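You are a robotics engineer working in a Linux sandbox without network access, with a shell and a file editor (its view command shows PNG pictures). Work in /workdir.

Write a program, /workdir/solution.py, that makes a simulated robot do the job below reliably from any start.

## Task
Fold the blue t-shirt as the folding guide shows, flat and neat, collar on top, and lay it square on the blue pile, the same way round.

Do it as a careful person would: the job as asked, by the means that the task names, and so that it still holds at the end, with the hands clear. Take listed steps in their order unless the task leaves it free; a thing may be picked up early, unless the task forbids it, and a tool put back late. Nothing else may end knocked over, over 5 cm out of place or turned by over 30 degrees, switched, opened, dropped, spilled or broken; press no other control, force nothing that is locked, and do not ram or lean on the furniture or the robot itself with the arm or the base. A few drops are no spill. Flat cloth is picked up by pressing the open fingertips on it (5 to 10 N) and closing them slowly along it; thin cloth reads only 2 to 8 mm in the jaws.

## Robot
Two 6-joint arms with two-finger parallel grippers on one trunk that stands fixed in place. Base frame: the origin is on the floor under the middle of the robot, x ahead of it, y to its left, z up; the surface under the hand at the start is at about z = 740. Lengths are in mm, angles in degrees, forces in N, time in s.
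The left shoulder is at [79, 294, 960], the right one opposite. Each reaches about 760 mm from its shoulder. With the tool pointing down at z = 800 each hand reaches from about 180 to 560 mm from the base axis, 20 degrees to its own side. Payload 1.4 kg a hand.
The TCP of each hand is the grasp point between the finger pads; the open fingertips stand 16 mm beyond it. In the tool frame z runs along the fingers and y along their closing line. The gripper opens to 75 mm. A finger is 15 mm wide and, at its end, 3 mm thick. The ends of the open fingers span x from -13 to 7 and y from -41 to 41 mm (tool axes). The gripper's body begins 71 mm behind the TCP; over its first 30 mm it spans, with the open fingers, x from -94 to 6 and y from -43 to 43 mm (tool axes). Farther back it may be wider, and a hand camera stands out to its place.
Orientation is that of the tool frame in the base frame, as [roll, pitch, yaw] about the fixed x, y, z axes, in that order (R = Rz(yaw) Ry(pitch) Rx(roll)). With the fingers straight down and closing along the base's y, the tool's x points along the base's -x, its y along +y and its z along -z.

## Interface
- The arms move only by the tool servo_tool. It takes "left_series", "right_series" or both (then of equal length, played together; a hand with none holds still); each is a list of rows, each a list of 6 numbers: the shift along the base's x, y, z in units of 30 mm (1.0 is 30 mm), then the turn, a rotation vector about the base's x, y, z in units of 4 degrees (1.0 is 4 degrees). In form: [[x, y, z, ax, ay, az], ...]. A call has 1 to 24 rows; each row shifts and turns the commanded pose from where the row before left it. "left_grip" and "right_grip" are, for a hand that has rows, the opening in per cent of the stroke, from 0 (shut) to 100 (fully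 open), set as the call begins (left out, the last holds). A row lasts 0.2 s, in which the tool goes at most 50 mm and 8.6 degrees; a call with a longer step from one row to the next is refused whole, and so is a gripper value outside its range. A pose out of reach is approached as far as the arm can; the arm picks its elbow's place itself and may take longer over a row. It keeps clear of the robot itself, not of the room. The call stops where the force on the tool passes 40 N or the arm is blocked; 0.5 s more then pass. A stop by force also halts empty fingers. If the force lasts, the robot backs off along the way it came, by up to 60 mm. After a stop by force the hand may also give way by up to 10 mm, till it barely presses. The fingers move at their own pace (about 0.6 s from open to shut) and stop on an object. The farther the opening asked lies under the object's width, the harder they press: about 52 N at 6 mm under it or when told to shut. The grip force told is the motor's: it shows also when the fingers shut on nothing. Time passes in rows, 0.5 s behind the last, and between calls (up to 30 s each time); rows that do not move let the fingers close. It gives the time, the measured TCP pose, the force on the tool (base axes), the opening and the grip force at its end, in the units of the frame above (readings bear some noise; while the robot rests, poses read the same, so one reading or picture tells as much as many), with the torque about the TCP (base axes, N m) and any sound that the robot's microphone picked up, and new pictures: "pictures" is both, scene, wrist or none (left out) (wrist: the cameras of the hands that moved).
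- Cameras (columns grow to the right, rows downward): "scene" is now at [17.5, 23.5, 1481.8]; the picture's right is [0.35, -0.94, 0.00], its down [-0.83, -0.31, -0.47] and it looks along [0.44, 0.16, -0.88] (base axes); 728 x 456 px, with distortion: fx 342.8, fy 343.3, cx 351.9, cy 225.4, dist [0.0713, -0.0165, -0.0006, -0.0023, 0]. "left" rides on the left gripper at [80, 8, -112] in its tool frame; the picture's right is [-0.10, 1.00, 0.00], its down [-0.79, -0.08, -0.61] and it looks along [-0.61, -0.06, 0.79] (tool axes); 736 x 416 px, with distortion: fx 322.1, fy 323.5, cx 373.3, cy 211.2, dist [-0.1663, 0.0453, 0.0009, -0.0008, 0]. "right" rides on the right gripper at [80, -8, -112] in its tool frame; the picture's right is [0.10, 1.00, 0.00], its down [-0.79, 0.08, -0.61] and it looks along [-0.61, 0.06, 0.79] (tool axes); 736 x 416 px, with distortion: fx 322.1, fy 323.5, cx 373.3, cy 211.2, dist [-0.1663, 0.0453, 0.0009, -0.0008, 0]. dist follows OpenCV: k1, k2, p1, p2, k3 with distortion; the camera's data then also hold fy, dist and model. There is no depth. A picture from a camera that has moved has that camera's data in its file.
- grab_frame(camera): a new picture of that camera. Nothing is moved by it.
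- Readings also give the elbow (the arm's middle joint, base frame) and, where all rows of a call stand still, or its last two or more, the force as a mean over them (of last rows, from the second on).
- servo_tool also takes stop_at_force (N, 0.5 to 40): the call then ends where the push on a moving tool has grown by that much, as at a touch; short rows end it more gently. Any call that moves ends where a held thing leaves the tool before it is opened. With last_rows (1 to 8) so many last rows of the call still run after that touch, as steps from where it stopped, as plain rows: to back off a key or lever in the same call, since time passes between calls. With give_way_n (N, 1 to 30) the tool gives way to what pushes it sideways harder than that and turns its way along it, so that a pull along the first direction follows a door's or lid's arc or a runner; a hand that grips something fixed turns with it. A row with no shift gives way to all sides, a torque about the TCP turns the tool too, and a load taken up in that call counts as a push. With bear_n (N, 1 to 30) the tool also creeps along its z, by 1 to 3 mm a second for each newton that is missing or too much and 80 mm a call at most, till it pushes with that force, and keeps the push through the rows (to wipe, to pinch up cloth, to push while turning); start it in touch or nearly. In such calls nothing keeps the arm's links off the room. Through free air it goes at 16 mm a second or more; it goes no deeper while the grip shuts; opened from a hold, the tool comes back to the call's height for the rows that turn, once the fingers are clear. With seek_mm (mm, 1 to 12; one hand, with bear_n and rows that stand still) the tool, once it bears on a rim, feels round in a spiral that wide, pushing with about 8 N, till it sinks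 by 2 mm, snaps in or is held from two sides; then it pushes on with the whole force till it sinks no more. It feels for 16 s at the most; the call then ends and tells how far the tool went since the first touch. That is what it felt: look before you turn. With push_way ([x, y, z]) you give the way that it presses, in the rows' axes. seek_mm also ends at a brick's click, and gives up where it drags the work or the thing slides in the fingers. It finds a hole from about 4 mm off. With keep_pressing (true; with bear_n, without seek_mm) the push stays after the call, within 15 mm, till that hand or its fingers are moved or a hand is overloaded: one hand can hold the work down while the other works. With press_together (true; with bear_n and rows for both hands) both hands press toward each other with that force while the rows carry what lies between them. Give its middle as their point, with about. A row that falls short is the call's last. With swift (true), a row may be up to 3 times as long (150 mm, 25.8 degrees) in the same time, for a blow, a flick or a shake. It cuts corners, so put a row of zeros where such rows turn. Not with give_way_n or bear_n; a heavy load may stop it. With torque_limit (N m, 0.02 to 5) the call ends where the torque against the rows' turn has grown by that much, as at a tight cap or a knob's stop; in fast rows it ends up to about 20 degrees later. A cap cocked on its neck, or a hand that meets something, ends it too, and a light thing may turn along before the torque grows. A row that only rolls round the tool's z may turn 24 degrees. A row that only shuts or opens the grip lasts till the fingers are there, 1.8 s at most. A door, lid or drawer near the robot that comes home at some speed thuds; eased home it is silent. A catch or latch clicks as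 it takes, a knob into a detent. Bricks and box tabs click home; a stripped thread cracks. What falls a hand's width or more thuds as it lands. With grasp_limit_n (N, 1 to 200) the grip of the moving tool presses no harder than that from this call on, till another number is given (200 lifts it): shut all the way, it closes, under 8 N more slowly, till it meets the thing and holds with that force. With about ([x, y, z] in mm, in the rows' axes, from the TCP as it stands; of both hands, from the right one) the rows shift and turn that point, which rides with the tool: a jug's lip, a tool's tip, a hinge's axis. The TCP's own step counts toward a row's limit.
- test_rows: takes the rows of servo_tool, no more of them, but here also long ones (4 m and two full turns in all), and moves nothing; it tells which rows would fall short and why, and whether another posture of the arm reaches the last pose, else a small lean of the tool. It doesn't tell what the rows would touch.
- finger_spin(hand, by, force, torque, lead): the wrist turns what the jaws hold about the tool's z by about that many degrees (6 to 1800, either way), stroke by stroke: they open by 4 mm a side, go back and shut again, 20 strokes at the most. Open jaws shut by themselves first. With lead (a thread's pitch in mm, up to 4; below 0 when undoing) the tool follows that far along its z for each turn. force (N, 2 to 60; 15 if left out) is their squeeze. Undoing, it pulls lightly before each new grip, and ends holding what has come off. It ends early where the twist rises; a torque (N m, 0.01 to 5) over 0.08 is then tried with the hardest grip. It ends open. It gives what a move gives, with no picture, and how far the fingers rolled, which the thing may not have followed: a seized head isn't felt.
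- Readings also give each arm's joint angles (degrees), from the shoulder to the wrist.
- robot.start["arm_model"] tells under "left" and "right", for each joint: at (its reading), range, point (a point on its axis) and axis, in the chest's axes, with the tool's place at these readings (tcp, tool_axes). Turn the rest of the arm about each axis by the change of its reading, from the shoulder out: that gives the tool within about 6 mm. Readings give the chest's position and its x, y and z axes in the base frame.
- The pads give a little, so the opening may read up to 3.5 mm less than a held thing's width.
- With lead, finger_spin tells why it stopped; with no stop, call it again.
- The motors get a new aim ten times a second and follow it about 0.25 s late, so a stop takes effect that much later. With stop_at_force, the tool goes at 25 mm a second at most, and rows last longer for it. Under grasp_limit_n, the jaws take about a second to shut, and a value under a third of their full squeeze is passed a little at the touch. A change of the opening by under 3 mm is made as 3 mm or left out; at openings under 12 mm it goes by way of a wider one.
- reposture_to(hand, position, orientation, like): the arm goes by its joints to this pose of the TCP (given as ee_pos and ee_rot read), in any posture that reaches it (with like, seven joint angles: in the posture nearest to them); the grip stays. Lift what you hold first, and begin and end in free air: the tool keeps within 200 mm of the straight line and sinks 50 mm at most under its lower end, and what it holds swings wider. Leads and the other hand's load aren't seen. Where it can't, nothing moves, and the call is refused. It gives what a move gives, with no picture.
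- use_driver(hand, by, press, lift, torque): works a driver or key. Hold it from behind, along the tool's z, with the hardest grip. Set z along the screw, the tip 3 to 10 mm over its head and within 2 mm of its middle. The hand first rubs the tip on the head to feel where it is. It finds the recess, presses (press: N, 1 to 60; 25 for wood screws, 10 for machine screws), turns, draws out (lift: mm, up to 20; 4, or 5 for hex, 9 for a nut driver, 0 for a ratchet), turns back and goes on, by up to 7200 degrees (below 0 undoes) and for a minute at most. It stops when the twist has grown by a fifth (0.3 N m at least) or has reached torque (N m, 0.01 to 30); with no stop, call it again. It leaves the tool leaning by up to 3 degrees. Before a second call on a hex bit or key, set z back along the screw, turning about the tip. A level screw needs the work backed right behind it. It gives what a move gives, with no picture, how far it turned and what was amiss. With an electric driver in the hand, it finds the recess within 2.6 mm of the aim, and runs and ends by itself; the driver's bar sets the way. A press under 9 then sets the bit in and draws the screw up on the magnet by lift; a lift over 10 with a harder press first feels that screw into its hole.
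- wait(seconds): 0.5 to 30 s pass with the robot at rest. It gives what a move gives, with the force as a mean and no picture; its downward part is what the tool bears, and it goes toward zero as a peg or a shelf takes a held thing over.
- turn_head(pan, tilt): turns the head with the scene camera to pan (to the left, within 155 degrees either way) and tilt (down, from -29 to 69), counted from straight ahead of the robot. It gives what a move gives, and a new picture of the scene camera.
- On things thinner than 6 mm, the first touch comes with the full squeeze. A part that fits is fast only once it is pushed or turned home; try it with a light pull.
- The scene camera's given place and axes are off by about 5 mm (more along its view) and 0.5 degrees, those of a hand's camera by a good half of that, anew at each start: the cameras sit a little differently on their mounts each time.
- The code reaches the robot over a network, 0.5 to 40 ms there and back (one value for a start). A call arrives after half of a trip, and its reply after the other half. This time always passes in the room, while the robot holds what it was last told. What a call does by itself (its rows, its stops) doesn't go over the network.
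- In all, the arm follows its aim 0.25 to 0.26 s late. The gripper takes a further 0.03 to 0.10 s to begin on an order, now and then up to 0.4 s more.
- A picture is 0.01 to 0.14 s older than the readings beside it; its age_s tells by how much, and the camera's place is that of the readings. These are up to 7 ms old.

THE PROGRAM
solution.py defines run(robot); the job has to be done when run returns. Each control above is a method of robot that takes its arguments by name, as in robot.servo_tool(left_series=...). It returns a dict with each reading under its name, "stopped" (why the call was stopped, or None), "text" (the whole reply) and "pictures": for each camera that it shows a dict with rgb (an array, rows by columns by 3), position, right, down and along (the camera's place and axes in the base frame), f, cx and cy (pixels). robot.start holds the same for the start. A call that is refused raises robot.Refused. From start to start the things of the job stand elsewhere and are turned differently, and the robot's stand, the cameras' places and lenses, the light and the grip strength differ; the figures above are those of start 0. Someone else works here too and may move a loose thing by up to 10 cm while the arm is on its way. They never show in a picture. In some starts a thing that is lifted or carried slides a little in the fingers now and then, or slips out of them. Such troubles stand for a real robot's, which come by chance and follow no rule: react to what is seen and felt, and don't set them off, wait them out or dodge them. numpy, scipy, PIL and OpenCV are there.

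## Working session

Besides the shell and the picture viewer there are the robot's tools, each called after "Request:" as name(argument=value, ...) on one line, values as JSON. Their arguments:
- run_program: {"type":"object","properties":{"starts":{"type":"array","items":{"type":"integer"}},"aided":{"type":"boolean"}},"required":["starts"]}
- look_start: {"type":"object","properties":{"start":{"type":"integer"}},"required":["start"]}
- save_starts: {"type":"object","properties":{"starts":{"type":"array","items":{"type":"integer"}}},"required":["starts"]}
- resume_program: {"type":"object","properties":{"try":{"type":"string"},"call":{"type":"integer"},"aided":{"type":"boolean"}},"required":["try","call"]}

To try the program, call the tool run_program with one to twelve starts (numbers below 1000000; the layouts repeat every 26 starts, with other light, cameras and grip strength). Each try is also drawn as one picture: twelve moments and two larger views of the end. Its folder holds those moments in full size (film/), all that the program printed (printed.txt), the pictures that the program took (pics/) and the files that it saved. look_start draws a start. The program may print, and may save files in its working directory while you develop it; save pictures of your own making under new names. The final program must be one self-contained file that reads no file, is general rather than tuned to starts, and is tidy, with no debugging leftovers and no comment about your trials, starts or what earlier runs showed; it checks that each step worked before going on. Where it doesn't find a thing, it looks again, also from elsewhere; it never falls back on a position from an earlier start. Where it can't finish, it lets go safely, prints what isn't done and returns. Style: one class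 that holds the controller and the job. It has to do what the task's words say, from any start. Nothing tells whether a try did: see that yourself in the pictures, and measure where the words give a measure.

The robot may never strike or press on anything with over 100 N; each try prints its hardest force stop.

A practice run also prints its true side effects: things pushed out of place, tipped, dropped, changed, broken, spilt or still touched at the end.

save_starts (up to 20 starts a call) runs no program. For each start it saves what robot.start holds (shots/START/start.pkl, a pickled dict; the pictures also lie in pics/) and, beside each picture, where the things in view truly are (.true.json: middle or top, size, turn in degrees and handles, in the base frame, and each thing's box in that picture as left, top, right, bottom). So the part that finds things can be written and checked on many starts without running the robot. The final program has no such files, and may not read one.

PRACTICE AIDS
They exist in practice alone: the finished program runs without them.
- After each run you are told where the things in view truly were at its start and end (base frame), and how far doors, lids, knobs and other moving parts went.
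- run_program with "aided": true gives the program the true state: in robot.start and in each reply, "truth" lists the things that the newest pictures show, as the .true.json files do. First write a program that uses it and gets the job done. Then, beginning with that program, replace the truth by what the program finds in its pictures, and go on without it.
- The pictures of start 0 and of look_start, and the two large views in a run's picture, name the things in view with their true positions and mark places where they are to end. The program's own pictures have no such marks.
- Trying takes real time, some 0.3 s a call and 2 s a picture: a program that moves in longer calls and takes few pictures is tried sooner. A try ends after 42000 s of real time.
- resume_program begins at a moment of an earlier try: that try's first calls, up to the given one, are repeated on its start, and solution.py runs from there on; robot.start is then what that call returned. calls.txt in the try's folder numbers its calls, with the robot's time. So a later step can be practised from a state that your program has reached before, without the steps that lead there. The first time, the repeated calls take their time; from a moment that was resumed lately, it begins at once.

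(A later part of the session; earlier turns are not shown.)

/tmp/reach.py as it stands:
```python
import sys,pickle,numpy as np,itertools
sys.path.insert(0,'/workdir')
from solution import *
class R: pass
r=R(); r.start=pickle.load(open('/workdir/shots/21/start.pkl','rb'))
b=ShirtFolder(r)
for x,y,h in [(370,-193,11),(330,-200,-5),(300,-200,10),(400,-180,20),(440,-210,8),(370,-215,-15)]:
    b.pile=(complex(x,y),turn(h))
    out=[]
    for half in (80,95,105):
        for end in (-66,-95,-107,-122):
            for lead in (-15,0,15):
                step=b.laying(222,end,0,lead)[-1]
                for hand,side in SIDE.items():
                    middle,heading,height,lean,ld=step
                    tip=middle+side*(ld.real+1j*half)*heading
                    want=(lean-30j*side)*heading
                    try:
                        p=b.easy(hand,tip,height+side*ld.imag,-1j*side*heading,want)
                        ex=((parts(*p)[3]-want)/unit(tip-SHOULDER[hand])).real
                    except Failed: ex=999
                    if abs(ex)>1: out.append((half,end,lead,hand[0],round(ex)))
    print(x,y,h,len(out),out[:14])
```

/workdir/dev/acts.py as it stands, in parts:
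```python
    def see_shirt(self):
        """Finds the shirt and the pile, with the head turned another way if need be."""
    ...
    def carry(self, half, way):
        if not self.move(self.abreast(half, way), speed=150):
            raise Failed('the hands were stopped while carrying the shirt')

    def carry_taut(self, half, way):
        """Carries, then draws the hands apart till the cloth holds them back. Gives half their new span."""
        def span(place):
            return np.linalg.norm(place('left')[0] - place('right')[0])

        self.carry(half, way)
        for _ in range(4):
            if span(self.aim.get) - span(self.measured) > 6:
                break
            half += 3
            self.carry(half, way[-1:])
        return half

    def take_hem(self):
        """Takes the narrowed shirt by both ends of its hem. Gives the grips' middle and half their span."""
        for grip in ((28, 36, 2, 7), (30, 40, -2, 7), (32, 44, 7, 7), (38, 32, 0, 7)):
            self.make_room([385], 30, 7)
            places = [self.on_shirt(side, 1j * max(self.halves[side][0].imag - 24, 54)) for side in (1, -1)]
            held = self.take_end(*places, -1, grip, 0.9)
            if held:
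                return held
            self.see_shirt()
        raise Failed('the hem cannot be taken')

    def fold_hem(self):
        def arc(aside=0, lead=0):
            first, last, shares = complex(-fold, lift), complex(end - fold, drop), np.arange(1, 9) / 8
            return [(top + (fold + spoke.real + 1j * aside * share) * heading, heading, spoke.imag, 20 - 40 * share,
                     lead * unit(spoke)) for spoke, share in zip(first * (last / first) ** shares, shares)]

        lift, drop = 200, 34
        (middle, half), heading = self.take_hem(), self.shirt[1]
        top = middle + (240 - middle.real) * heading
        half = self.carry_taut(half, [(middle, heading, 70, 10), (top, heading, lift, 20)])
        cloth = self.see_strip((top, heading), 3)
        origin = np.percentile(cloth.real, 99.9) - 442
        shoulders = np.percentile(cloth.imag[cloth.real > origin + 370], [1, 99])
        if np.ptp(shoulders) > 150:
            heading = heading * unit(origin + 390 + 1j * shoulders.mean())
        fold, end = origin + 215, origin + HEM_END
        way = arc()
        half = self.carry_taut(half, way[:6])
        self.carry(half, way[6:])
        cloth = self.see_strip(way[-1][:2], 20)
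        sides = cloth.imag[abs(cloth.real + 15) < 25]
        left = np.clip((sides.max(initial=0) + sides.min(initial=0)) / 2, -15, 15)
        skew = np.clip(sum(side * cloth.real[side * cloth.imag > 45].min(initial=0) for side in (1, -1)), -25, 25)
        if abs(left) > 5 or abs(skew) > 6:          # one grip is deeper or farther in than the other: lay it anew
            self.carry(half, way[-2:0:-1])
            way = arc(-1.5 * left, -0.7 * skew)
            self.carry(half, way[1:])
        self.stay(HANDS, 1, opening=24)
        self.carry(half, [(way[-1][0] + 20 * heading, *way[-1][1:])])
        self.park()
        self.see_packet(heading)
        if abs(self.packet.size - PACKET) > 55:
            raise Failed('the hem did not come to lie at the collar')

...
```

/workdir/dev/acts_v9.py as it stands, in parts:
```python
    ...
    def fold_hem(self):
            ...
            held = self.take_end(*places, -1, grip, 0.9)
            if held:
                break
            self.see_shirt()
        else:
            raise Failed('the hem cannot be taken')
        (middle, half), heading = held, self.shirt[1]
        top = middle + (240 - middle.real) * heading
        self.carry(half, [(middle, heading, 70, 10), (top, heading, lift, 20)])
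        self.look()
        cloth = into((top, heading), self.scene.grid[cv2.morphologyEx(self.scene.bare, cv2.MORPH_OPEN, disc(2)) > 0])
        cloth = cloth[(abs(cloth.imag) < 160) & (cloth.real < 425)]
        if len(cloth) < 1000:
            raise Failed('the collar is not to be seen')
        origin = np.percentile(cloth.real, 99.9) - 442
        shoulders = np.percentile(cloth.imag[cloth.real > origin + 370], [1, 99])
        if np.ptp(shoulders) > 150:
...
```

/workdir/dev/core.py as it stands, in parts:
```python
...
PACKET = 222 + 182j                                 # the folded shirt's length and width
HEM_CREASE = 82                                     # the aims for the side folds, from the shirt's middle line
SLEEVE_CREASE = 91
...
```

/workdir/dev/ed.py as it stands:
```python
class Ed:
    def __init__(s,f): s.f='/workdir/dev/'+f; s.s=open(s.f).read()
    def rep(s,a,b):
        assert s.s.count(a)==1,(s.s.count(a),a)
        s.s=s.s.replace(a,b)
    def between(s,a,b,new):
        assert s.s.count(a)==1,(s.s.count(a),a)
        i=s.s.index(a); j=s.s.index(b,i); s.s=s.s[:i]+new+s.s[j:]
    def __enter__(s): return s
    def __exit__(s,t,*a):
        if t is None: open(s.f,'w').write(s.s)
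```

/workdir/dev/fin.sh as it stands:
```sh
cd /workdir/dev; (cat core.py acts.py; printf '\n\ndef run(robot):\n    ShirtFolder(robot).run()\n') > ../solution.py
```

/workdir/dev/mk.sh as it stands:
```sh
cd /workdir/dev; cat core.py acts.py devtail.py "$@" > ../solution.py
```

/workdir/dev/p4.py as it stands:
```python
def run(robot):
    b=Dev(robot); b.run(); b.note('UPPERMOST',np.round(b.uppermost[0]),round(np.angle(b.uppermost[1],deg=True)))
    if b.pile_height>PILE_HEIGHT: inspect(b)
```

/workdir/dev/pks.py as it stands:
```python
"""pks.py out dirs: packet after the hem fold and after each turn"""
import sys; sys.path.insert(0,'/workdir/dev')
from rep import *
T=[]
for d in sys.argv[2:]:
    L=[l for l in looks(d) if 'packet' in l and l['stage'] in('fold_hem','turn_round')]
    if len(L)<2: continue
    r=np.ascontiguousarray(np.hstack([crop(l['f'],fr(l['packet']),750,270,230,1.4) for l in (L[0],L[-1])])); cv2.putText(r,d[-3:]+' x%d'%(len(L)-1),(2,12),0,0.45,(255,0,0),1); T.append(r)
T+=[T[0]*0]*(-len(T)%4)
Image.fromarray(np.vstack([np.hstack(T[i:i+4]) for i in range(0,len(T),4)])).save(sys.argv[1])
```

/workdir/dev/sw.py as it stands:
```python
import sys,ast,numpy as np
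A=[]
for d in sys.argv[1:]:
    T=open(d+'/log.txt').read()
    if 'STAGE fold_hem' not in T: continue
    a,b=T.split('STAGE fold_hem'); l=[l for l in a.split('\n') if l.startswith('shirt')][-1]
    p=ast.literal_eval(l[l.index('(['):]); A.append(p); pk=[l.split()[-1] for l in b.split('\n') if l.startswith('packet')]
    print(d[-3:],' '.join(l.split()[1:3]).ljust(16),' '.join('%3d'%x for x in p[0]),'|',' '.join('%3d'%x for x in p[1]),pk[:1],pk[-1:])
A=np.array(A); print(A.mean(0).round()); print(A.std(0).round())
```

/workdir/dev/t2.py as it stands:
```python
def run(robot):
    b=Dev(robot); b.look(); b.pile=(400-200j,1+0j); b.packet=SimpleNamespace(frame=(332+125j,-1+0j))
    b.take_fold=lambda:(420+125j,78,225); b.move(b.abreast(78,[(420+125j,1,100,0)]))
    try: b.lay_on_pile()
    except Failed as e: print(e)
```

```bash
cd /workdir/dev && sed -n '/def take_end/,/def abreast/p' acts_v9.py | grep -n half; cat > /tmp/ed3.py <<'EOF'
from ed import Ed
with Ed('core.py') as e:
    e.rep('HEM_CREASE = 82 ','HEM_CREASE = 83 ')
with Ed('acts.py') as e:
    e.rep('''                return held
            self.see_shirt()''','''                return held[0], held[1] + 3
            self.see_shirt()''')
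    e.rep('''        half = self.carry_taut(half, [(middle, heading, 70, 10), (top, heading, lift, 20)])''','''        self.carry(half, [(middle, heading, 70, 10), (top, heading, lift, 20)])''')
    e.rep('''        half = self.carry_taut(half, way[:6])
        self.carry(half, way[6:])
''','''        self.carry(half, way)
''')
    e.rep('''        if abs(left) > 5 or abs(skew) > 6:          # one grip''','''        if abs(left) > 9 or abs(skew) > 10:         # one grip''')
    e.rep('''            self.carry(half, way[-2:0:-1])
            way = arc(-1.5 * left, -0.7 * skew)
            self.carry(half, way[1:])
''','''            self.carry(half, way[-2:2:-1])
            way = arc(-1.5 * left, -0.7 * skew)
            self.carry(half, way[3:])
''')
EOF
PYTHONPATH=. python3 /tmp/ed3.py; sh fin.sh; python3 /tmp/reach.py | cut -c1-200; cat devtail.py | head -120
```

```text
3:        Gives their middle and half their distance, or None."""
14:            middle, half = (places['left'] + places['right']) / 2, abs(places['left'] - places['right']) / 2
15:            up, down = [self.abreast(half, [(middle, -1j * across, height, 0)]) for height in (34, 12)]
17:                return middle, half
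21:    def abreast(self, half, way):
370 -193 11 0 []
330 -200 -5 0 []
300 -200 10 0 []
400 -180 20 1 [(80, -66, 15, 'r', 5)]
440 -210 8 4 [(95, -107, -15, 'r', 5), (95, -122, 0, 'r', 5), (105, -107, 0, 'r', 5), (105, -122, 15, 'r', 5)]
370 -215 -15 0 []
import os, sys, time, pickle
ARM={'left': {'at': [30.26, 14.54, 0.0, 94.37, 71.42, 90.22, 29.86], 'range': [[-148.0, 173.0], [-88.0, 118.0], [0.0, 0.0], [2.0, 175.0], [-88.0, 88.0], [2.0, 178.0], [-118.0, 118.0]], 'point': [[60.0, 300.0, -40.9], [77.3, 289.9, 0.0], [77.3, 289.9, 0.0], [134.5, 256.5, 255.5], [351.5, 129.9, 232.9], [385.3, 110.2, 158.7], [351.0, 130.3, 123.6]], 'axis': [[0.0, 0.0, -1.0], [0.504, 0.8637, 0.0], [0.0, 0.0, 0.0], [0.504, 0.8637, 0.0], [0.504, 0.8637, 0.0], [0.8637, -0.504, -0.0057], [0.003, -0.0062, 1.0]], 'slides': [False, False, False, False, False, False, False], 'tcp': [306.6, 131.5, -7.2], 'tool_axes': [[-1.0, 0.0071, 0.003], [0.0071, 1.0, 0.0062], [-0.003, 0.0062, -1.0]]}, 'right': {'at': [16.27, 13.65, 0.0, 95.47, 70.62, 89.68, 15.95], 'range': [[-148.0, 173.0], [-88.0, 118.0], [0.0, 0.0], [2.0, 175.0], [-88.0, 88.0], [2.0, 178.0], [-118.0, 118.0]], 'point': [[60.0, -300.0, -40.9], [79.2, -294.4, 0.0], [79.2, -294.4, 0.0], [139.0, -276.9, 256.5], [380.1, -206.5, 233.0], [418.3, -195.4, 159.2], [380.5, -206.2, 123.7]], 'axis': [[0.0, 0.0, 1.0], [-0.2802, 0.9599, 0.0], [0.0, 0.0, 0.0], [-0.2802, 0.9599, 0.0], [-0.2802, 0.9599, 0.0], [-0.9599, -0.2802, -0.0046], [0.0029, 0.0066, -1.0]], 'slides': [False, False, False, False, False, False, False], 'tcp': [336.9, -205.6, -7.4], 'tool_axes': [[-1.0, -0.0056, -0.0029], [-0.0057, 1.0, 0.0066], [0.0029, 0.0066, -1.0]]}}
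class Dev(ShirtFolder):
    shots={}
    def __init__(s,robot):
        robot.start.setdefault('arm_model',ARM); robot.start.setdefault('chest position',[0,0,960])
        super().__init__(robot); s.T0=time.time(); s.f=open('log.txt','w'); s.n=0
        s.start=int(os.getcwd().split('start')[-1].split('_')[0]) if 'start' in os.getcwd() else -1; s.v=s.start//26; s.k=int(os.path.basename(os.getcwd())[:3]) if os.path.basename(os.getcwd())[:3].isdigit() else 0
        class P:
            Refused=robot.Refused
            def __getattr__(_,name):
                def call(**a):
                    r=getattr(robot,name)(**a); s.n+=1
                    if name=='grab_frame' and r.get('truth'):
                        T=r['truth']; t=[x for x in T if x['name']=='blue t-shirt']
                        s.note(s.n,'look',{k:v for k,v in (t[0] if t else {}).items() if k in('centre','top_z','corners','own_corners','neck')},'PILE',[(x['centre'][:2],x['yaw']) for x in T if x['name'].startswith('folded')])
                    return r
                return call
        s.robot=P()
        for name in ('draw_near','fold_corner','fold_sleeve','fold_hem','turn_round','shift_pile','lay_on_pile'):
            def wrap(*a,name=name,f=getattr(s,name)):
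                s.note('STAGE',name,'call',s.n,'real %.0f'%(time.time()-s.T0))
                pickle.dump({k:getattr(s,k) for k in ('offset','aim','shirt','packet','pile','home','pile_height','halves','uppermost')},open('state_%03d.pkl'%s.n,'wb'))
                return f(*a)
            setattr(s,name,wrap)
    def note(s,*a): print(*a,file=s.f,flush=True)
    def profile(s,side):
        r=s.rim(side); return [int(r.imag[abs(r.real-u)<3].max(initial=0)) for u in (10,50,100,150,200,250,300,350,400)]
    def fr(s,f): return '%d,%d %.0fdeg'%(f[0].real,f[0].imag,np.angle(f[1],deg=True)) if f else None
    def look(s,*a): r=super().look(*a); s.note('pile',s.fr(s.pile),r); return r
    def find_shirt(s):
        r=super().find_shirt(); s.note('shirt',s.fr(s.shirt),round(r,2),s.shirt and (s.profile(1),s.profile(-1))); return r
    def see_packet(s,h): super().see_packet(h); s.note('packet',s.fr(s.packet.frame),np.round(s.packet.size))
    def collar_miss(s,b): r=super().collar_miss(b); s.note('pile',s.fr(s.pile),'MISS',np.round(r)); return r
    def see_strip(s,f,h):
        c=super().see_strip(f,h)
        if h>10:
            d=c.imag[abs(c.real+15)<25]; s.note('HEM left %.1f skew %.1f'%((d.max(initial=0)+d.min(initial=0))/2,sum(k*c.real[k*c.imag>45].min(initial=0) for k in (1,-1))))
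        return c
    def probe(s,half,length):
        for a,l in s.probes:
            way=s.laying(length,-72,a,l); s.carry(half,way); s.note('PROBE',a,l); s.collar_miss(); s.carry(half,way[-2::-1])
    probes=()
    def put_pile_back(s):
        if s.side_view and s.pile_height>PILE_HEIGHT:
            s.side_view=False; h=-1j*s.pile[1]; g=s.easy('left',out_of(s.pile,160j),52,h,45*h)
            s.move({'left':s.swing('left',g)},opening=75,pictures='wrist'); s.park(['left'])
        super().put_pile_back()
    side_view=False
    def push(s,*p): r=super().push(*p); s.note('FELT',s.offset['right'].round(1),r); return r
    def pat(s):
        for x in (-85,-40):
            P=s.abreast(62,[(out_of(s.pile,x),s.pile[1],h,10) for h in (140,84)])
            if s.move({h:s.swing(h,P[h][0])+P[h][1:] for h in HANDS},opening=40) and s.touch(HANDS): s.stay(HANDS,8)
            s.move({h:P[h][:1] for h in HANDS})
        s.park(); s.note('PATTED'); s.look()
    def plan_push(s,g,gap): r=super().plan_push(g,gap); s.note('plan',s.fr(r[1]),'goal',s.fr(g)); return r
    def locate(s,h,*a):
        r=super().locate(h,*a); s.note('locate',h,r[0],round(r[1],2),'offset',s.offset[h].round(1)); return r
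    def move(s,paths,**k):
        tag=sys._getframe(1).f_code.co_name
        if tag in('stay','press','carry'): tag=sys._getframe(2).f_code.co_name+'.'+tag
        if tag in s.shots: k['pictures']=s.shots[tag]
        ok=super().move(paths,**k); r=s.state
        for h in paths:
            p,R=s.measured(h)
            s.note(s.n,tag,h[0],'t',r['time_s'],p.round(1),'off',(p-paths[h][-1][0]).round(1),'F',r[h+'_ft_force'],'cop',s.cop(h),'w',r[h+'_gripper_width'],(r['stopped'] or '')[:110],r.get('sound') or '')
        for l in r['text'].split('\n'):
            if 'short' in l: s.note('   !',l)
        return ok
    def cop(s,h):
        p,R=s.measured(h); F=np.array(s.state[h+'_ft_force']); T=1000*np.array(s.state[h+'_wrist_torque'])-np.cross(16*R[:,2],F)
        return round(float((R.T@T)[0]/(R.T@F)[2])) if F[2]>4 else '-'
def inspect(b):
    Q=b.pile
    for back in (10,40,70):
        g=pose(out_of(Q,-back+0j),215,Q[1],(back-50)/2*Q[1])
        if b.solve('right',[g]) is not None: break
    b.move({'right':b.swing('right',g)},opening=75,pictures='wrist')
def restore(b,f):
    d=pickle.load(open('/workdir/runs/'+f,'rb'))
    for k,v in d.items(): setattr(b,k,v)
    b.n=int(f[-7:-4])
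```

```bash
cd /workdir/dev && cp acts.py acts_v13.py; cp core.py core_v13.py; sh mk.sh t2.py && timeout 500 python3 fake.py 24 /workdir/runs/075_start758/pics/003_scene.png 2>&1 | tail -5; sh mk.sh p4.py; python3 -c "import ast;ast.parse(open('/workdir/solution.py').read())"
```

```text
the shirt did not come to lie square on the pile
time 26.69999999999999
```

Request:
run_program(starts=[905,902,898,900,903,906,907,884,886,888,890,892], aided=true)

```text
start 905: the program ran to its end; ended at 267 s after 195 calls; force stops 0; side effects: none; picture: runs/080_start905/film.png
truly, at the start (base frame, mm): blue t-shirt middle [478.0, 24.0, 742.0], its own corners (two of the hem, then the upper outer ends) [[260.0, -160.0, 742.0], [234.0, 172.0, 742.0], [572.0, 284.0, 743.0], [612.0, -219.0, 743.0]], the middle of its top edge [680.0, 40.0, 742.0], 100% lying open; folded blue t-shirt middle [416.0, -446.0, 792.0], turned -98.0 degrees; folded blue t-shirt middle [419.0, -456.0, 771.0], turned -96.0 degrees; folded blue t-shirt middle [424.0, -453.0, 750.0], turned -99.0 degrees
truly, at the end (base frame, mm): blue t-shirt middle [427.0, -450.0, 815.0], its own corners (two of the hem, then the upper outer ends) [[529.0, -422.0, 808.0], [510.0, -474.0, 812.0], [470.0, -403.0, 819.0], [457.0, -518.0, 820.0]], the middle of its top edge [546.0, -465.0, 804.0], 28% lying open; folded blue t-shirt middle [442.0, -451.0, 792.0], turned -97.0 degrees; folded blue t-shirt middle [446.0, -459.0, 771.0], turned -96.0 degrees; folded blue t-shirt middle [452.0, -457.0, 750.0], turned -95.0 degrees

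start 902: the program ran to its end; ended at 209 s after 154 calls; force stops 0; side effects: none; picture: runs/080_start902/film.png
truly, at the start (base frame, mm): blue t-shirt middle [498.0, 87.0, 742.0], its own corners (two of the hem, then the upper outer ends) [[283.0, -102.0, 742.0], [250.0, 230.0, 742.0], [587.0, 349.0, 743.0], [637.0, -153.0, 743.0]], the middle of its top edge [699.0, 107.0, 742.0], 100% lying open; folded blue t-shirt middle [479.0, -363.0, 792.0], turned -88.0 degrees; folded blue t-shirt middle [486.0, -364.0, 771.0], turned -87.0 degrees; folded blue t-shirt middle [491.0, -358.0, 750.0], turned -89.0 degrees
truly, at the end (base frame, mm): blue t-shirt middle [454.0, -346.0, 814.0], its own corners (two of the hem, then the upper outer ends) [[536.0, -288.0, 808.0], [541.0, -400.0, 807.0], [507.0, -299.0, 821.0], [501.0, -390.0, 811.0]], the middle of its top edge [578.0, -335.0, 804.0], 30% lying open; folded blue t-shirt middle [479.0, -354.0, 792.0], turned -86.0 degrees; folded blue t-shirt middle [486.0, -353.0, 771.0], turned -85.0 degrees; folded blue t-shirt middle [490.0, -350.0, 750.0], turned -85.0 degrees

start 898: the program ran to its end; ended at 226 s after 163 calls; force stops 0; side effects: none; picture: runs/080_start898/film.png
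truly, at the start (base frame, mm): blue t-shirt middle [412.0, 140.0, 742.0], its own corners (two of the hem, then the upper outer ends) [[175.0, -19.0, 742.0], [186.0, 314.0, 742.0], [535.0, 388.0, 743.0], [519.0, -116.0, 743.0]], the middle of its top edge [615.0, 134.0, 742.0], 100% lying open; folded blue t-shirt middle [417.0, -363.0, 792.0], turned -76.0 degrees; folded blue t-shirt middle [424.0, -363.0, 771.0], turned -75.0 degrees; folded blue t-shirt middle [428.0, -356.0, 750.0], turned -78.0 degrees; folding guide middle [754.0, 229.0, 873.0], turned -78.0 degrees
truly, at the end (base frame, mm): blue t-shirt middle [398.0, -366.0, 818.0], its own corners (two of the hem, then the upper outer ends) [[467.0, -338.0, 812.0], [490.0, -388.0, 818.0], [448.0, -317.0, 830.0], [442.0, -408.0, 820.0]], the middle of its top edge [513.0, -348.0, 804.0], 27% lying open; folded blue t-shirt middle [415.0, -368.0, 792.0], turned -80.0 degrees; folded blue t-shirt middle [421.0, -367.0, 771.0], turned -79.0 degrees; folded blue t-shirt middle [427.0, -364.0, 750.0], turned -77.0 degrees

start 900: the program ran to its end; ended at 239 s after 176 calls; force stops 0; side effects: none; picture: runs/080_start900/film.png
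truly, at the start (base frame, mm): blue t-shirt middle [464.0, 58.0, 742.0], its own corners (two of the hem, then the upper outer ends) [[225.0, -100.0, 742.0], [238.0, 233.0, 742.0], [588.0, 305.0, 743.0], [568.0, -199.0, 743.0]], the middle of its top edge [666.0, 50.0, 742.0], 100% lying open; folded blue t-shirt middle [330.0, -466.0, 792.0], turned -81.0 degrees; folded blue t-shirt middle [336.0, -467.0, 771.0], turned -80.0 degrees; folded blue t-shirt middle [341.0, -461.0, 750.0], turned -83.0 degrees
truly, at the end (base frame, mm): blue t-shirt middle [297.0, -471.0, 816.0], its own corners (two of the hem, then the upper outer ends) [[373.0, -410.0, 805.0], [391.0, -526.0, 806.0], [356.0, -419.0, 824.0], [328.0, -515.0, 813.0]], the middle of its top edge [415.0, -438.0, 804.0], 28% lying open; folded blue t-shirt middle [321.0, -463.0, 792.0], turned -86.0 degrees; folded blue t-shirt middle [327.0, -464.0, 771.0], turned -86.0 degrees; folded blue t-shirt middle [333.0, -461.0, 750.0], turned -82.0 degrees

start 903: the program ran to its end; ended at 327 s after 236 calls; force stops 0; side effects: none; picture: runs/080_start903/film.png
truly, at the start (base frame, mm): blue t-shirt middle [444.0, -82.0, 742.0], its own corners (two of the hem, then the upper outer ends) [[209.0, -244.0, 742.0], [215.0, 89.0, 742.0], [563.0, 168.0, 743.0], [553.0, -337.0, 743.0]], the middle of its top edge [646.0, -86.0, 742.0], 100% lying open; folded blue t-shirt middle [329.0, -523.0, 792.0], turned -119.0 degrees; folded blue t-shirt middle [327.0, -528.0, 771.0], turned -118.0 degrees; folded blue t-shirt middle [334.0, -524.0, 750.0], turned -121.0 degrees
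truly, at the end (base frame, mm): blue t-shirt middle [327.0, -533.0, 815.0], its own corners (two of the hem, then the upper outer ends) [[426.0, -534.0, 809.0], [399.0, -588.0, 809.0], [363.0, -493.0, 815.0], [345.0, -596.0, 812.0]], the middle of its top edge [438.0, -579.0, 804.0], 27% lying open; folded blue t-shirt middle [348.0, -536.0, 792.0], turned -111.0 degrees; folded blue t-shirt middle [349.0, -545.0, 771.0], turned -110.0 degrees; folded blue t-shirt middle [355.0, -546.0, 750.0], turned -108.0 degrees

start 906: the program ran to its end; ended at 214 s after 148 calls; force stops 0; side effects: none; picture: runs/080_start906/film.png
truly, at the start (base frame, mm): blue t-shirt middle [492.0, -5.0, 742.0], its own corners (two of the hem, then the upper outer ends) [[291.0, -208.0, 742.0], [235.0, 120.0, 742.0], [562.0, 263.0, 743.0], [647.0, -234.0, 743.0]], the middle of its top edge [691.0, 30.0, 742.0], 100% lying open; folded blue t-shirt middle [465.0, -432.0, 792.0], turned -125.0 degrees; folded blue t-shirt middle [462.0, -436.0, 771.0], turned -124.0 degrees; folded blue t-shirt middle [470.0, -435.0, 750.0], turned -127.0 degrees
truly, at the end (base frame, mm): blue t-shirt middle [470.0, -427.0, 818.0], its own corners (two of the hem, then the upper outer ends) [[566.0, -459.0, 808.0], [510.0, -499.0, 813.0], [510.0, -472.0, 821.0], [485.0, -481.0, 815.0]], the middle of its top edge [566.0, -482.0, 804.0], 28% lying open; folded blue t-shirt middle [471.0, -438.0, 792.0], turned -129.0 degrees; folded blue t-shirt middle [468.0, -440.0, 771.0], turned -127.0 degrees; folded blue t-shirt middle [471.0, -442.0, 750.0], turned -129.0 degrees

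start 907: the program ran to its end; ended at 250 s after 182 calls; force stops 0; side effects: none; picture: runs/080_start907/film.png
truly, at the start (base frame, mm): blue t-shirt middle [429.0, 39.0, 742.0], its own corners (two of the hem, then the upper outer ends) [[201.0, -133.0, 742.0], [194.0, 200.0, 742.0], [539.0, 293.0, 743.0], [549.0, -211.0, 743.0]], the middle of its top edge [632.0, 43.0, 742.0], 100% lying open; folding guide middle [774.0, 102.0, 873.0], turned -101.0 degrees; folded blue t-shirt middle [374.0, -425.0, 792.0], turned -65.0 degrees
truly, at the end (base frame, mm): blue t-shirt middle [355.0, -438.0, 816.0], its own corners (two of the hem, then the upper outer ends) [[419.0, -353.0, 809.0], [428.0, -441.0, 809.0], [366.0, -387.0, 815.0], [419.0, -461.0, 821.0]], the middle of its top edge [471.0, -386.0, 804.0], 29% lying open; folded blue t-shirt middle [376.0, -424.0, 792.0], turned -66.0 degrees; folded blue t-shirt middle [380.0, -430.0, 771.0], turned -65.0 degrees; folded blue t-shirt middle [383.0, -431.0, 750.0], turned -66.0 degrees

start 884: the program ran to its end; ended at 234 s after 173 calls; force stops 0; side effects: none; picture: runs/080_start884/film.png
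truly, at the start (base frame, mm): blue t-shirt middle [562.0, 113.0, 742.0], its own corners (two of the hem, then the upper outer ends) [[316.0, -31.0, 742.0], [347.0, 300.0, 742.0], [699.0, 354.0, 743.0], [653.0, -148.0, 743.0]], the middle of its top edge [764.0, 95.0, 742.0], 100% lying open; folded blue t-shirt middle [414.0, -334.0, 792.0], turned -110.0 degrees; folded blue t-shirt middle [413.0, -345.0, 771.0], turned -109.0 degrees; folded blue t-shirt middle [420.0, -339.0, 750.0], turned -112.0 degrees
truly, at the end (base frame, mm): blue t-shirt middle [407.0, -328.0, 816.0], its own corners (two of the hem, then the upper outer ends) [[521.0, -302.0, 808.0], [464.0, -406.0, 808.0], [462.0, -305.0, 821.0], [454.0, -392.0, 817.0]], the middle of its top edge [516.0, -366.0, 804.0], 29% lying open; folded blue t-shirt middle [412.0, -330.0, 792.0], turned -111.0 degrees; folded blue t-shirt middle [412.0, -339.0, 771.0], turned -110.0 degrees; folded blue t-shirt middle [418.0, -338.0, 750.0], turned -111.0 degrees

start 886: the program ran to its end; ended at 283 s after 203 calls; force stops 0; side effects: none; picture: runs/080_start886/film.png
truly, at the start (base frame, mm): blue t-shirt middle [412.0, -55.0, 742.0], its own corners (two of the hem, then the upper outer ends) [[192.0, -237.0, 742.0], [169.0, 95.0, 742.0], [509.0, 204.0, 743.0], [543.0, -299.0, 743.0]], the middle of its top edge [614.0, -42.0, 742.0], 100% lying open; folded blue t-shirt middle [481.0, -470.0, 792.0], turned -91.0 degrees; folded blue t-shirt middle [484.0, -478.0, 771.0], turned -90.0 degrees; folded blue t-shirt middle [490.0, -474.0, 750.0], turned -93.0 degrees
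truly, at the end (base frame, mm): blue t-shirt middle [461.0, -464.0, 813.0], its own corners (two of the hem, then the upper outer ends) [[548.0, -419.0, 808.0], [553.0, -507.0, 813.0], [516.0, -443.0, 813.0], [512.0, -506.0, 812.0]], the middle of its top edge [579.0, -461.0, 804.0], 31% lying open; folded blue t-shirt middle [472.0, -470.0, 792.0], turned -88.0 degrees; folded blue t-shirt middle [479.0, -473.0, 771.0], turned -86.0 degrees; folded blue t-shirt middle [485.0, -471.0, 750.0], turned -87.0 degrees

start 888: the program ran to its end; ended at 223 s after 168 calls; force stops 0; side effects: none; picture: runs/080_start888/film.png
truly, at the start (base frame, mm): blue t-shirt middle [510.0, 69.0, 742.0], its own corners (two of the hem, then the upper outer ends) [[289.0, -112.0, 742.0], [268.0, 220.0, 742.0], [608.0, 328.0, 743.0], [639.0, -176.0, 743.0]], the middle of its top edge [712.0, 81.0, 742.0], 100% lying open; folded blue t-shirt middle [449.0, -331.0, 792.0], turned -65.0 degrees; folded blue t-shirt middle [455.0, -340.0, 771.0], turned -64.0 degrees; folded blue t-shirt middle [458.0, -331.0, 750.0], turned -67.0 degrees
truly, at the end (base frame, mm): blue t-shirt middle [438.0, -341.0, 818.0], its own corners (two of the hem, then the upper outer ends) [[499.0, -245.0, 808.0], [517.0, -342.0, 812.0], [484.0, -313.0, 812.0], [495.0, -389.0, 823.0]], the middle of its top edge [540.0, -270.0, 804.0], 28% lying open; folded blue t-shirt middle [452.0, -334.0, 792.0], turned -65.0 degrees; folded blue t-shirt middle [457.0, -342.0, 771.0], turned -64.0 degrees; folded blue t-shirt middle [460.0, -337.0, 750.0], turned -64.0 degrees

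start 890: the program ran to its end; ended at 228 s after 160 calls; force stops 0; side effects: none; picture: runs/080_start890/film.png
truly, at the start (base frame, mm): blue t-shirt middle [492.0, -24.0, 742.0], its own corners (two of the hem, then the upper outer ends) [[278.0, -213.0, 742.0], [245.0, 119.0, 742.0], [582.0, 238.0, 743.0], [631.0, -264.0, 743.0]], the middle of its top edge [694.0, -4.0, 742.0], 100% lying open; folded blue t-shirt middle [490.0, -494.0, 792.0], turned -93.0 degrees; folded blue t-shirt middle [493.0, -503.0, 771.0], turned -92.0 degrees; folded blue t-shirt middle [499.0, -499.0, 750.0], turned -94.0 degrees
truly, at the end (base frame, mm): blue t-shirt middle [467.0, -486.0, 816.0], its own corners (two of the hem, then the upper outer ends) [[560.0, -473.0, 807.0], [520.0, -549.0, 809.0], [517.0, -469.0, 815.0], [514.0, -518.0, 813.0]], the middle of its top edge [586.0, -514.0, 804.0], 31% lying open; folded blue t-shirt middle [483.0, -491.0, 792.0], turned -101.0 degrees; folded blue t-shirt middle [486.0, -504.0, 771.0], turned -100.0 degrees; folded blue t-shirt middle [489.0, -504.0, 750.0], turned -100.0 degrees

start 892: the program ran to its end; ended at 231 s after 164 calls; force stops 0; side effects: none; picture: runs/080_start892/film.png
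truly, at the start (base frame, mm): blue t-shirt middle [425.0, 12.0, 742.0], its own corners (two of the hem, then the upper outer ends) [[172.0, -121.0, 742.0], [219.0, 209.0, 742.0], [573.0, 245.0, 743.0], [503.0, -254.0, 743.0]], the middle of its top edge [625.0, -17.0, 742.0], 100% lying open; folded blue t-shirt middle [400.0, -483.0, 792.0], turned -119.0 degrees; folded blue t-shirt middle [398.0, -487.0, 771.0], turned -118.0 degrees; folded blue t-shirt middle [405.0, -483.0, 750.0], turned -120.0 degrees
truly, at the end (base frame, mm): blue t-shirt middle [373.0, -450.0, 815.0], its own corners (two of the hem, then the upper outer ends) [[451.0, -458.0, 806.0], [423.0, -528.0, 812.0], [449.0, -465.0, 818.0], [384.0, -523.0, 819.0]], the middle of its top edge [481.0, -504.0, 804.0], 29% lying open; folded blue t-shirt middle [389.0, -466.0, 792.0], turned -125.0 degrees; folded blue t-shirt middle [388.0, -468.0, 771.0], turned -124.0 degrees; folded blue t-shirt middle [393.0, -470.0, 750.0], turned -123.0 degrees
```

```bash
cd /workdir/dev && sh fin.sh; cat score.py; python3 score.py ../runs/080_*; cat ../runs/080_*/printed.txt; cat fe.py | head -5; python3 fe.py ../runs/080_*
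```

```text
"""score.py dirs: the true outline against the top slab, at each look from the laying on"""
import sys,numpy as np,ast
def sc(l):
    a,b=l.split(' look ')[1].split(' PILE '); t=ast.literal_eval(a); P=ast.literal_eval(b)
    if not t or not P: return 'unseen'
    o=complex(*P[0][0]); h=np.exp(1j*np.radians(P[0][1]+90))
    C=np.array([(complex(*c[:2])-o)/h for c in t['corners']]); m=C.mean()
    C=C[np.argsort(np.angle((C-m)))]  # near right, far right, far left, near left
    ax=(C[1]+C[2]-C[0]-C[3])/2; ay=(C[2]+C[3]-C[0]-C[1])/2
    n=((complex(*t['neck'][:2])-o)/h-m)/(ax/abs(ax))
    far=max(C.real.max(),((complex(*t['neck'][:2])-o)/h).real+9)-114.5; near=-114.5-C.real.min(); L=C.imag.max()-94.5; R=-94.5-C.imag.min(); ln=abs(ax)/2+n.real+9
    bad=max(abs(far),abs(near),abs(L),abs(R),abs(ln-225),abs(abs(ay)-185),abs(n.imag))
    return '%3dx%3d y %3d rot %3d far %3d near %3d L %3d R %3d neck %3d worst %2d top %d'%(ln,abs(ay),m.imag,np.angle(ax,deg=True),far,near,L,R,n.imag,bad,t['top_z'])
if __name__=='__main__':
  al='-a' in sys.argv
  for d in [a for a in sys.argv[1:] if a[0]!='-']:
    T=open(d+'/log.txt').read()
    if 'STAGE lay_on_pile' not in T: print(d[-12:],'not laid'); continue
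    L=[l for l in T.split('STAGE lay_on_pile')[1].split('\n') if ' look ' in l]
    for l in (L[1:] if al else L[-1:]): print(d[-12:],l.split()[0],sc(l))
080_start884 172 220x180 y   2 rot   0 far   4 near -11 L   9 R   1 neck   0 worst 11 top 836
080_start886 202 224x192 y   5 rot  -2 far   1 near  -5 L  11 R   9 neck   5 worst 11 top 832
080_start888 167 222x169 y   3 rot   1 far   1 near  -7 L  -3 R -11 neck  14 worst 15 top 842
080_start890 159 227x185 y   0 rot  -2 far   0 near   1 L   3 R   8 neck   0 worst  8 top 840
080_start892 163 224x176 y   4 rot   1 far  -8 near   6 L   8 R  -5 neck  14 worst 14 top 836
080_start898 162 223x172 y   2 rot   0 far  -5 near   1 L   0 R  -1 neck   2 worst 12 top 839
080_start900 175 223x174 y  -6 rot   5 far  -9 near   5 L   4 R   0 neck  13 worst 13 top 842
080_start902 153 228x183 y   4 rot   1 far  -5 near   8 L   7 R  -6 neck   4 worst  8 top 840
080_start903 235 221x172 y  -5 rot   2 far  -6 near   2 L  -5 R  -1 neck  -8 worst 12 top 838
080_start905 194 225x177 y  -1 rot   0 far   0 near   0 L  -4 R  -3 neck  -1 worst  7 top 835
080_start906 147 204x180 y   7 rot  -1 far  -3 near -15 L   9 R  -1 neck  20 worst 20 top 842
080_start907 181 230x176 y  -5 rot   1 far  -3 near   6 L  -6 R   0 neck   0 worst  8 top 843
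"""fe.py dirs: top views of the ends against the true top slab"""
import sys,ast; sys.path.insert(0,'/workdir/dev')
from rep import *
T=[]
for d in sys.argv[1:]:
```

View /tmp/l.png

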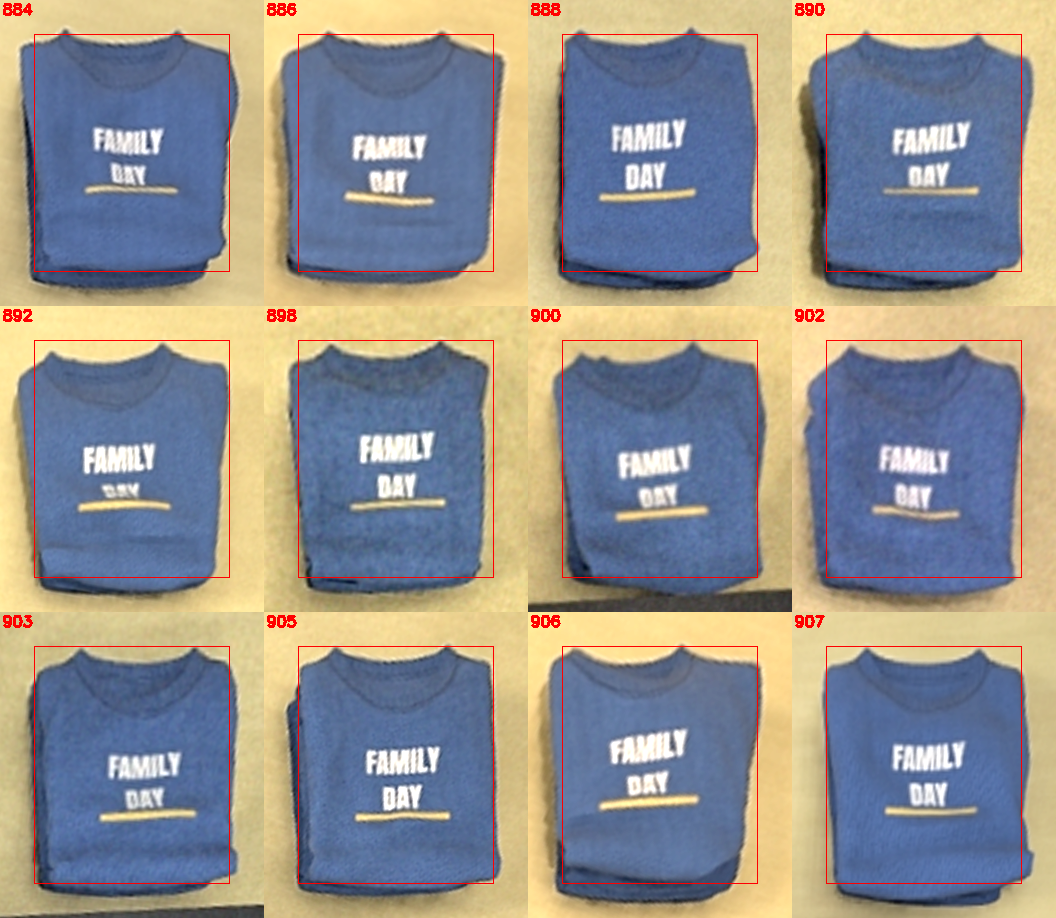

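```bash
cd /workdir/dev && cat nk.py; python3 nk.py ../runs/080_*; head -3 sw.py; python3 sw.py ../runs/080_* | cut -c1-220; python3 pks.py /tmp/a.png ../runs/080_*
```

```text
"""nk.py dirs: shoulder half widths from the collar's middle: strip, packet, turned, laid (strip's left first)"""
import sys,glob,os,importlib.util
from rep import *
from scipy.spatial import cKDTree
import core as m
s=m.ShirtFolder.__new__(m.ShirtFolder)
model=m.along(m.ring(m.COLLAR,m.COLLAR)-430,3); model=model[model.real>-0.5]
import ast
A=[]
for d in sys.argv[1:]:
    L=looks(d); Tr=[ast.literal_eval(l.split(' look ')[1].split(' PILE ')[0]) for l in open(d+'/log.txt') if ' look ' in l]
    if len(Tr)!=len(L): continue
    out=[]
    for f,h in ((lambda l:'shirt' in l,4),(lambda l:'packet' in l and l['stage']=='fold_hem',5),(lambda l:'packet' in l,5),(lambda l:l['stage']=='lay_on_pile',67)):
        i=[i for i,l in enumerate(L) if f(l)][-1]; t=Tr[i]; n=complex(*t['neck'][:2]); hd=m.unit(n-complex(*t['centre'][:2]))
        v=s.view(load(L[i]['f']),h); e=v.edge[abs(v.edge-n)<90]; F,_=s.fit(e,model,(n,hd),(16,10,6,4))
        c=m.into(F,v.edge); c=c[(c.real>-42)&(c.real<0)&(abs(c.imag)<140)]; w=[c.imag.max(),-c.imag.min()]
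        out+=w if h<60 else w[::-1]
    A.append(out); print(d[-12:].replace('start',''),' | '.join('%3d %3d'%tuple(out[i:i+2]) for i in range(0,8,2)))
A=np.array(A); print(A.mean(0).round(1),A.std(0).round(1))
080_884  96  82 |  96  81 |  92  86 | 111  94
080_886  93  89 |  88  90 |  90  91 | 111  97
080_888 105  61 | 101  68 |  97  69 | 107  72
080_890  95  91 |  94  91 |  94  95 | 106 104
080_892  93  81 |  94  79 |  90  81 | 111  87
080_898  85  90 |  86  88 |  86  87 |  94  92
080_900  98  84 | 102  82 |  98  87 | 112  82
080_902  84  89 |  84  89 |  84  91 | 109  95
080_903  83  92 |  84  91 |  84  94 |  93 102
080_905  82  88 |  88  87 |  86  87 |  92 101
080_906  95  82 |  99  80 |  95  82 | 123  77
080_907  92  86 |  92  86 |  92  87 |  97  94
[ 92.1  84.9  92.8  84.8  91.2  87.  106.1  91.9] [6.7 7.8 6.2 6.5 4.7 6.7 9.2 9.5]
import sys,ast,numpy as np
A=[]
for d in sys.argv[1:]:
884 283,141 -4deg     79  82  86  86  87  86  81  86  90 |  84  86  85  83  84  83  82  86  87 ['(213+173j)'] ['(223+172j)']
886 223,-68 4deg      74  80  83  86  87  88  89  89  87 |  80  83  85  88  90  90  88  90  93 ['(213+179j)'] ['(222+181j)']
888 283,47 4deg       74  76  76  77  76  75  74  75  68 |  91  89  81  79  77  81  85  92  99 ['(216+170j)'] ['(228+171j)']
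890 257,-52 6deg      76  80  85  87  90  91  92  92  93 |  83  87  92  94  94  94  87  82  93 ['(222+181j)'] ['(230+182j)']
892 233,67 -11deg     72  74  78  82  84  84  80  82  87 |  81  84  87  88  88  86  85  85  82 ['(219+171j)'] ['(229+172j)']
898 214,150 -1deg     67  72  79  83  85  84  81  78  80 |  79  81  87  88  84  82  86  91  92 ['(212+173j)'] ['(224+171j)']
900 215,78 -2deg      78  79  81  83  84  83  77  82  88 |  88  89  89  88  90  88  89  90  92 ['(211+180j)'] ['(221+179j)']
902 267,69 5deg       80  83  86  88  87  86  82  83  83 |  85  86  89  90  91  90  87  83  88 ['(215+186j)'] ['(225+184j)']
903 218,-81 -3deg     76  79  82  84  85  84  85  86  84 |  79  79  81  86  87  89  87  84  89 ['(213+174j)'] ['(223+176j)']
905 252,13 5deg       81  85  87  89  89  90  89  86  77 |  78  81  84  86  87  87  83  87  92 ['(212+177j)'] ['(223+177j)']
906 258,-47 11deg     80  82  86  87  86  84  78  74  82 |  82  86  90  90  90  91  92  91  93 ['(208+175j)'] ['(217+174j)']
907 220,26 4deg       78  81  87  88  89  90  89  89  85 |  83  85  88  89  89  88  84  89  93 ['(217+181j)'] ['(226+184j)']
[[76. 79. 83. 85. 86. 85. 83. 84. 84.]
 [83. 85. 86. 87. 88. 87. 86. 88. 91.]]
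[[4. 4. 4. 3. 3. 4. 5. 5. 6.]
 [4. 3. 3. 4. 4. 4. 3. 3. 4.]]
```

View /tmp/a.png

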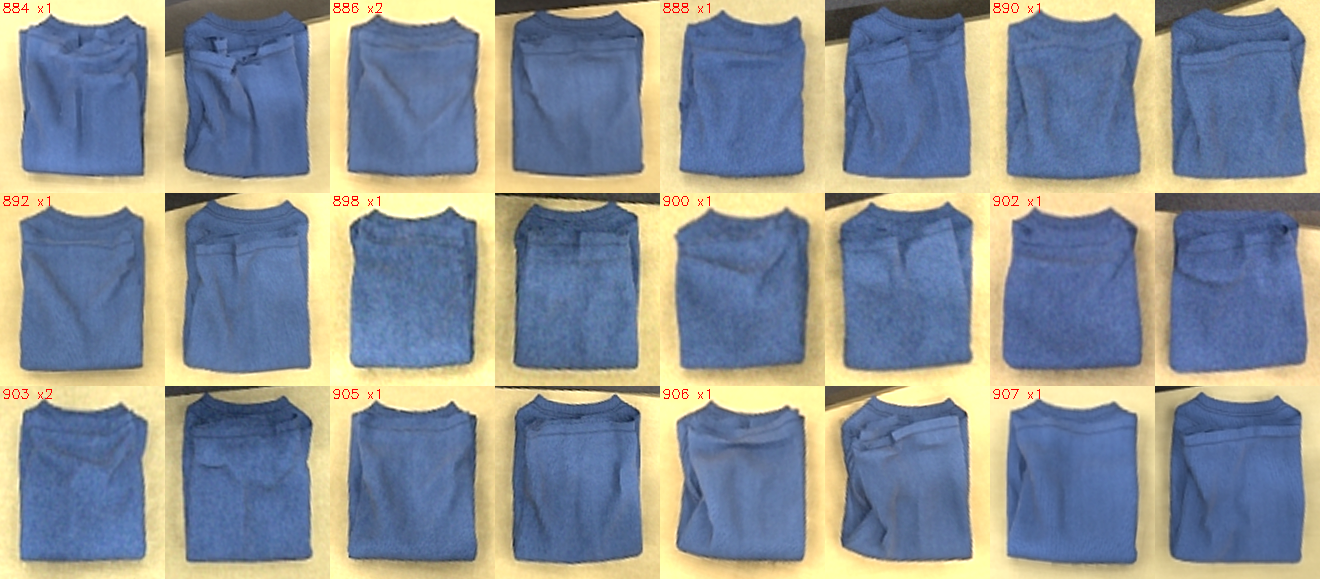

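```bash
cd /workdir/dev && cat sw.py | head -12; for s in 888 906 900; do echo $s; grep -E "^STAGE|^shirt" ../runs/080_start$s/log.txt | cut -c1-170 | head -14; done; head -8 slv.py; head -12 seq.py
```

```text
import sys,ast,numpy as np
A=[]
for d in sys.argv[1:]:
    T=open(d+'/log.txt').read()
    if 'STAGE fold_hem' not in T: continue
    a,b=T.split('STAGE fold_hem'); l=[l for l in a.split('\n') if l.startswith('shirt')][-1]
    p=ast.literal_eval(l[l.index('(['):]); A.append(p); pk=[l.split()[-1] for l in b.split('\n') if l.startswith('packet')]
    print(d[-3:],' '.join(l.split()[1:3]).ljust(16),' '.join('%3d'%x for x in p[0]),'|',' '.join('%3d'%x for x in p[1]),pk[:1],pk[-1:])
A=np.array(A); print(A.mean(0).round()); print(A.std(0).round())
888
shirt 283,44 4deg 1.0 ([164, 165, 164, 164, 164, 205, 237, 243, 155], [163, 164, 164, 164, 165, 204, 238, 248, 158])
STAGE draw_near call 3 real 6
STAGE fold_corner call 3 real 6
shirt 281,47 3deg 1.0 ([75, 79, 83, 88, 102, 188, 223, 179, 127], [163, 164, 164, 164, 164, 205, 236, 248, 159])
STAGE fold_sleeve call 18 real 123
shirt 283,49 3deg 0.89 ([73, 76, 76, 76, 76, 74, 73, 73, 73], [164, 164, 165, 165, 165, 204, 235, 245, 157])
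STAGE fold_corner call 39 real 388
STAGE fold_corner call 39 real 388
shirt 283,48 3deg 0.75 ([72, 75, 75, 77, 78, 77, 75, 71, 69], [88, 82, 91, 105, 184, 250, 227, 184, 127])
STAGE fold_sleeve call 54 real 549
shirt 283,47 4deg 0.7 ([74, 76, 76, 77, 76, 75, 74, 75, 68], [91, 89, 81, 79, 77, 81, 85, 92, 99])
STAGE fold_corner call 72 real 730
STAGE fold_hem call 72 real 730
STAGE turn_round call 93 real 1136
906
shirt 263,-51 10deg 1.0 ([164, 164, 164, 164, 164, 204, 236, 243, 153], [164, 164, 163, 164, 164, 204, 237, 244, 155])
STAGE draw_near call 3 real 5
STAGE fold_corner call 3 real 5
shirt 258,-45 9deg 0.99 ([80, 83, 88, 90, 96, 183, 215, 173, 119], [165, 165, 165, 164, 165, 205, 237, 244, 157])
STAGE fold_sleeve call 18 real 128
shirt 258,-45 9deg 0.99 ([79, 82, 87, 88, 88, 86, 80, 76, 85], [165, 165, 165, 165, 165, 205, 238, 245, 154])
STAGE fold_corner call 36 real 321
STAGE fold_corner call 36 real 321
shirt 256,-43 9deg 0.64 ([76, 79, 85, 87, 87, 84, 78, 74, 83], [86, 87, 91, 96, 116, 198, 232, 182, 116])
STAGE fold_sleeve call 52 real 465
shirt 258,-47 11deg 0.66 ([80, 82, 86, 87, 86, 84, 78, 74, 82], [82, 86, 90, 90, 90, 91, 92, 91, 93])
STAGE fold_corner call 68 real 653
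STAGE fold_hem call 68 real 653
STAGE turn_round call 85 real 964
900
shirt 230,71 -2deg 1.0 ([163, 163, 163, 163, 163, 203, 234, 244, 155], [164, 164, 163, 163, 163, 203, 236, 242, 153])
STAGE draw_near call 3 real 6
STAGE fold_corner call 3 real 6
shirt 222,72 -1deg 0.98 ([76, 77, 78, 83, 99, 187, 214, 168, 112], [164, 165, 164, 165, 164, 206, 238, 243, 157])
STAGE fold_sleeve call 17 real 140
shirt 222,72 -1deg 0.96 ([76, 78, 82, 83, 84, 83, 79, 84, 94], [164, 165, 164, 165, 164, 206, 238, 243, 155])
STAGE fold_corner call 36 real 284
STAGE fold_corner call 36 real 284
shirt 219,73 -1deg 0.8 ([76, 79, 82, 83, 83, 81, 78, 83, 90], [159, 161, 163, 164, 165, 209, 241, 242, 154])
shirt 216,79 -3deg 0.71 ([77, 79, 81, 82, 83, 82, 78, 83, 91], [89, 93, 96, 100, 114, 193, 234, 188, 126])
STAGE fold_sleeve call 64 real 527
shirt 215,78 -2deg 0.72 ([78, 79, 81, 83, 84, 83, 77, 82, 88], [88, 89, 89, 88, 90, 88, 89, 90, 92])
STAGE fold_corner call 80 real 769
STAGE fold_hem call 80 real 769
import sys,glob,re,json; sys.path.insert(0,'/workdir/dev')
from rep import *
T=[]
for d in sys.argv[2:]:
    st=None; out=[]; P=None
    for l in open(d+'/log.txt'):
        w=l.split()
        if w[0]=='STAGE': st=w[1]
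import sys; sys.path.insert(0,'/workdir/dev')
from rep import *
rows=[]
for d in sys.argv[2:]:
    L=[l for l in looks(d) if 'shirt' in l and l['stage'] in('fold_corner','fold_sleeve')]
    L=[l for l,n in zip(L,L[1:]+[{'stage':0}]) if n['stage']!=l['stage']]
    r=[box(crop(l['f'],fr(L[0]['shirt']),745,490,540,1.6,220),445,180,1.6) for l in L]
    r=np.ascontiguousarray(np.hstack(r+[r[0]*0]*(4-len(r)))); cv2.putText(r,d.split('runs/')[-1],(2,14),0,0.5,(255,0,0),2); rows.append(r)
Image.fromarray(np.vstack(rows)).save(sys.argv[1])
```

```bash
cd /workdir/dev && python3 seq.py /tmp/a.png ../runs/080_start888 ../runs/080_start906 ../runs/080_start900 ../runs/080_start892
```

```text
(no output)
```

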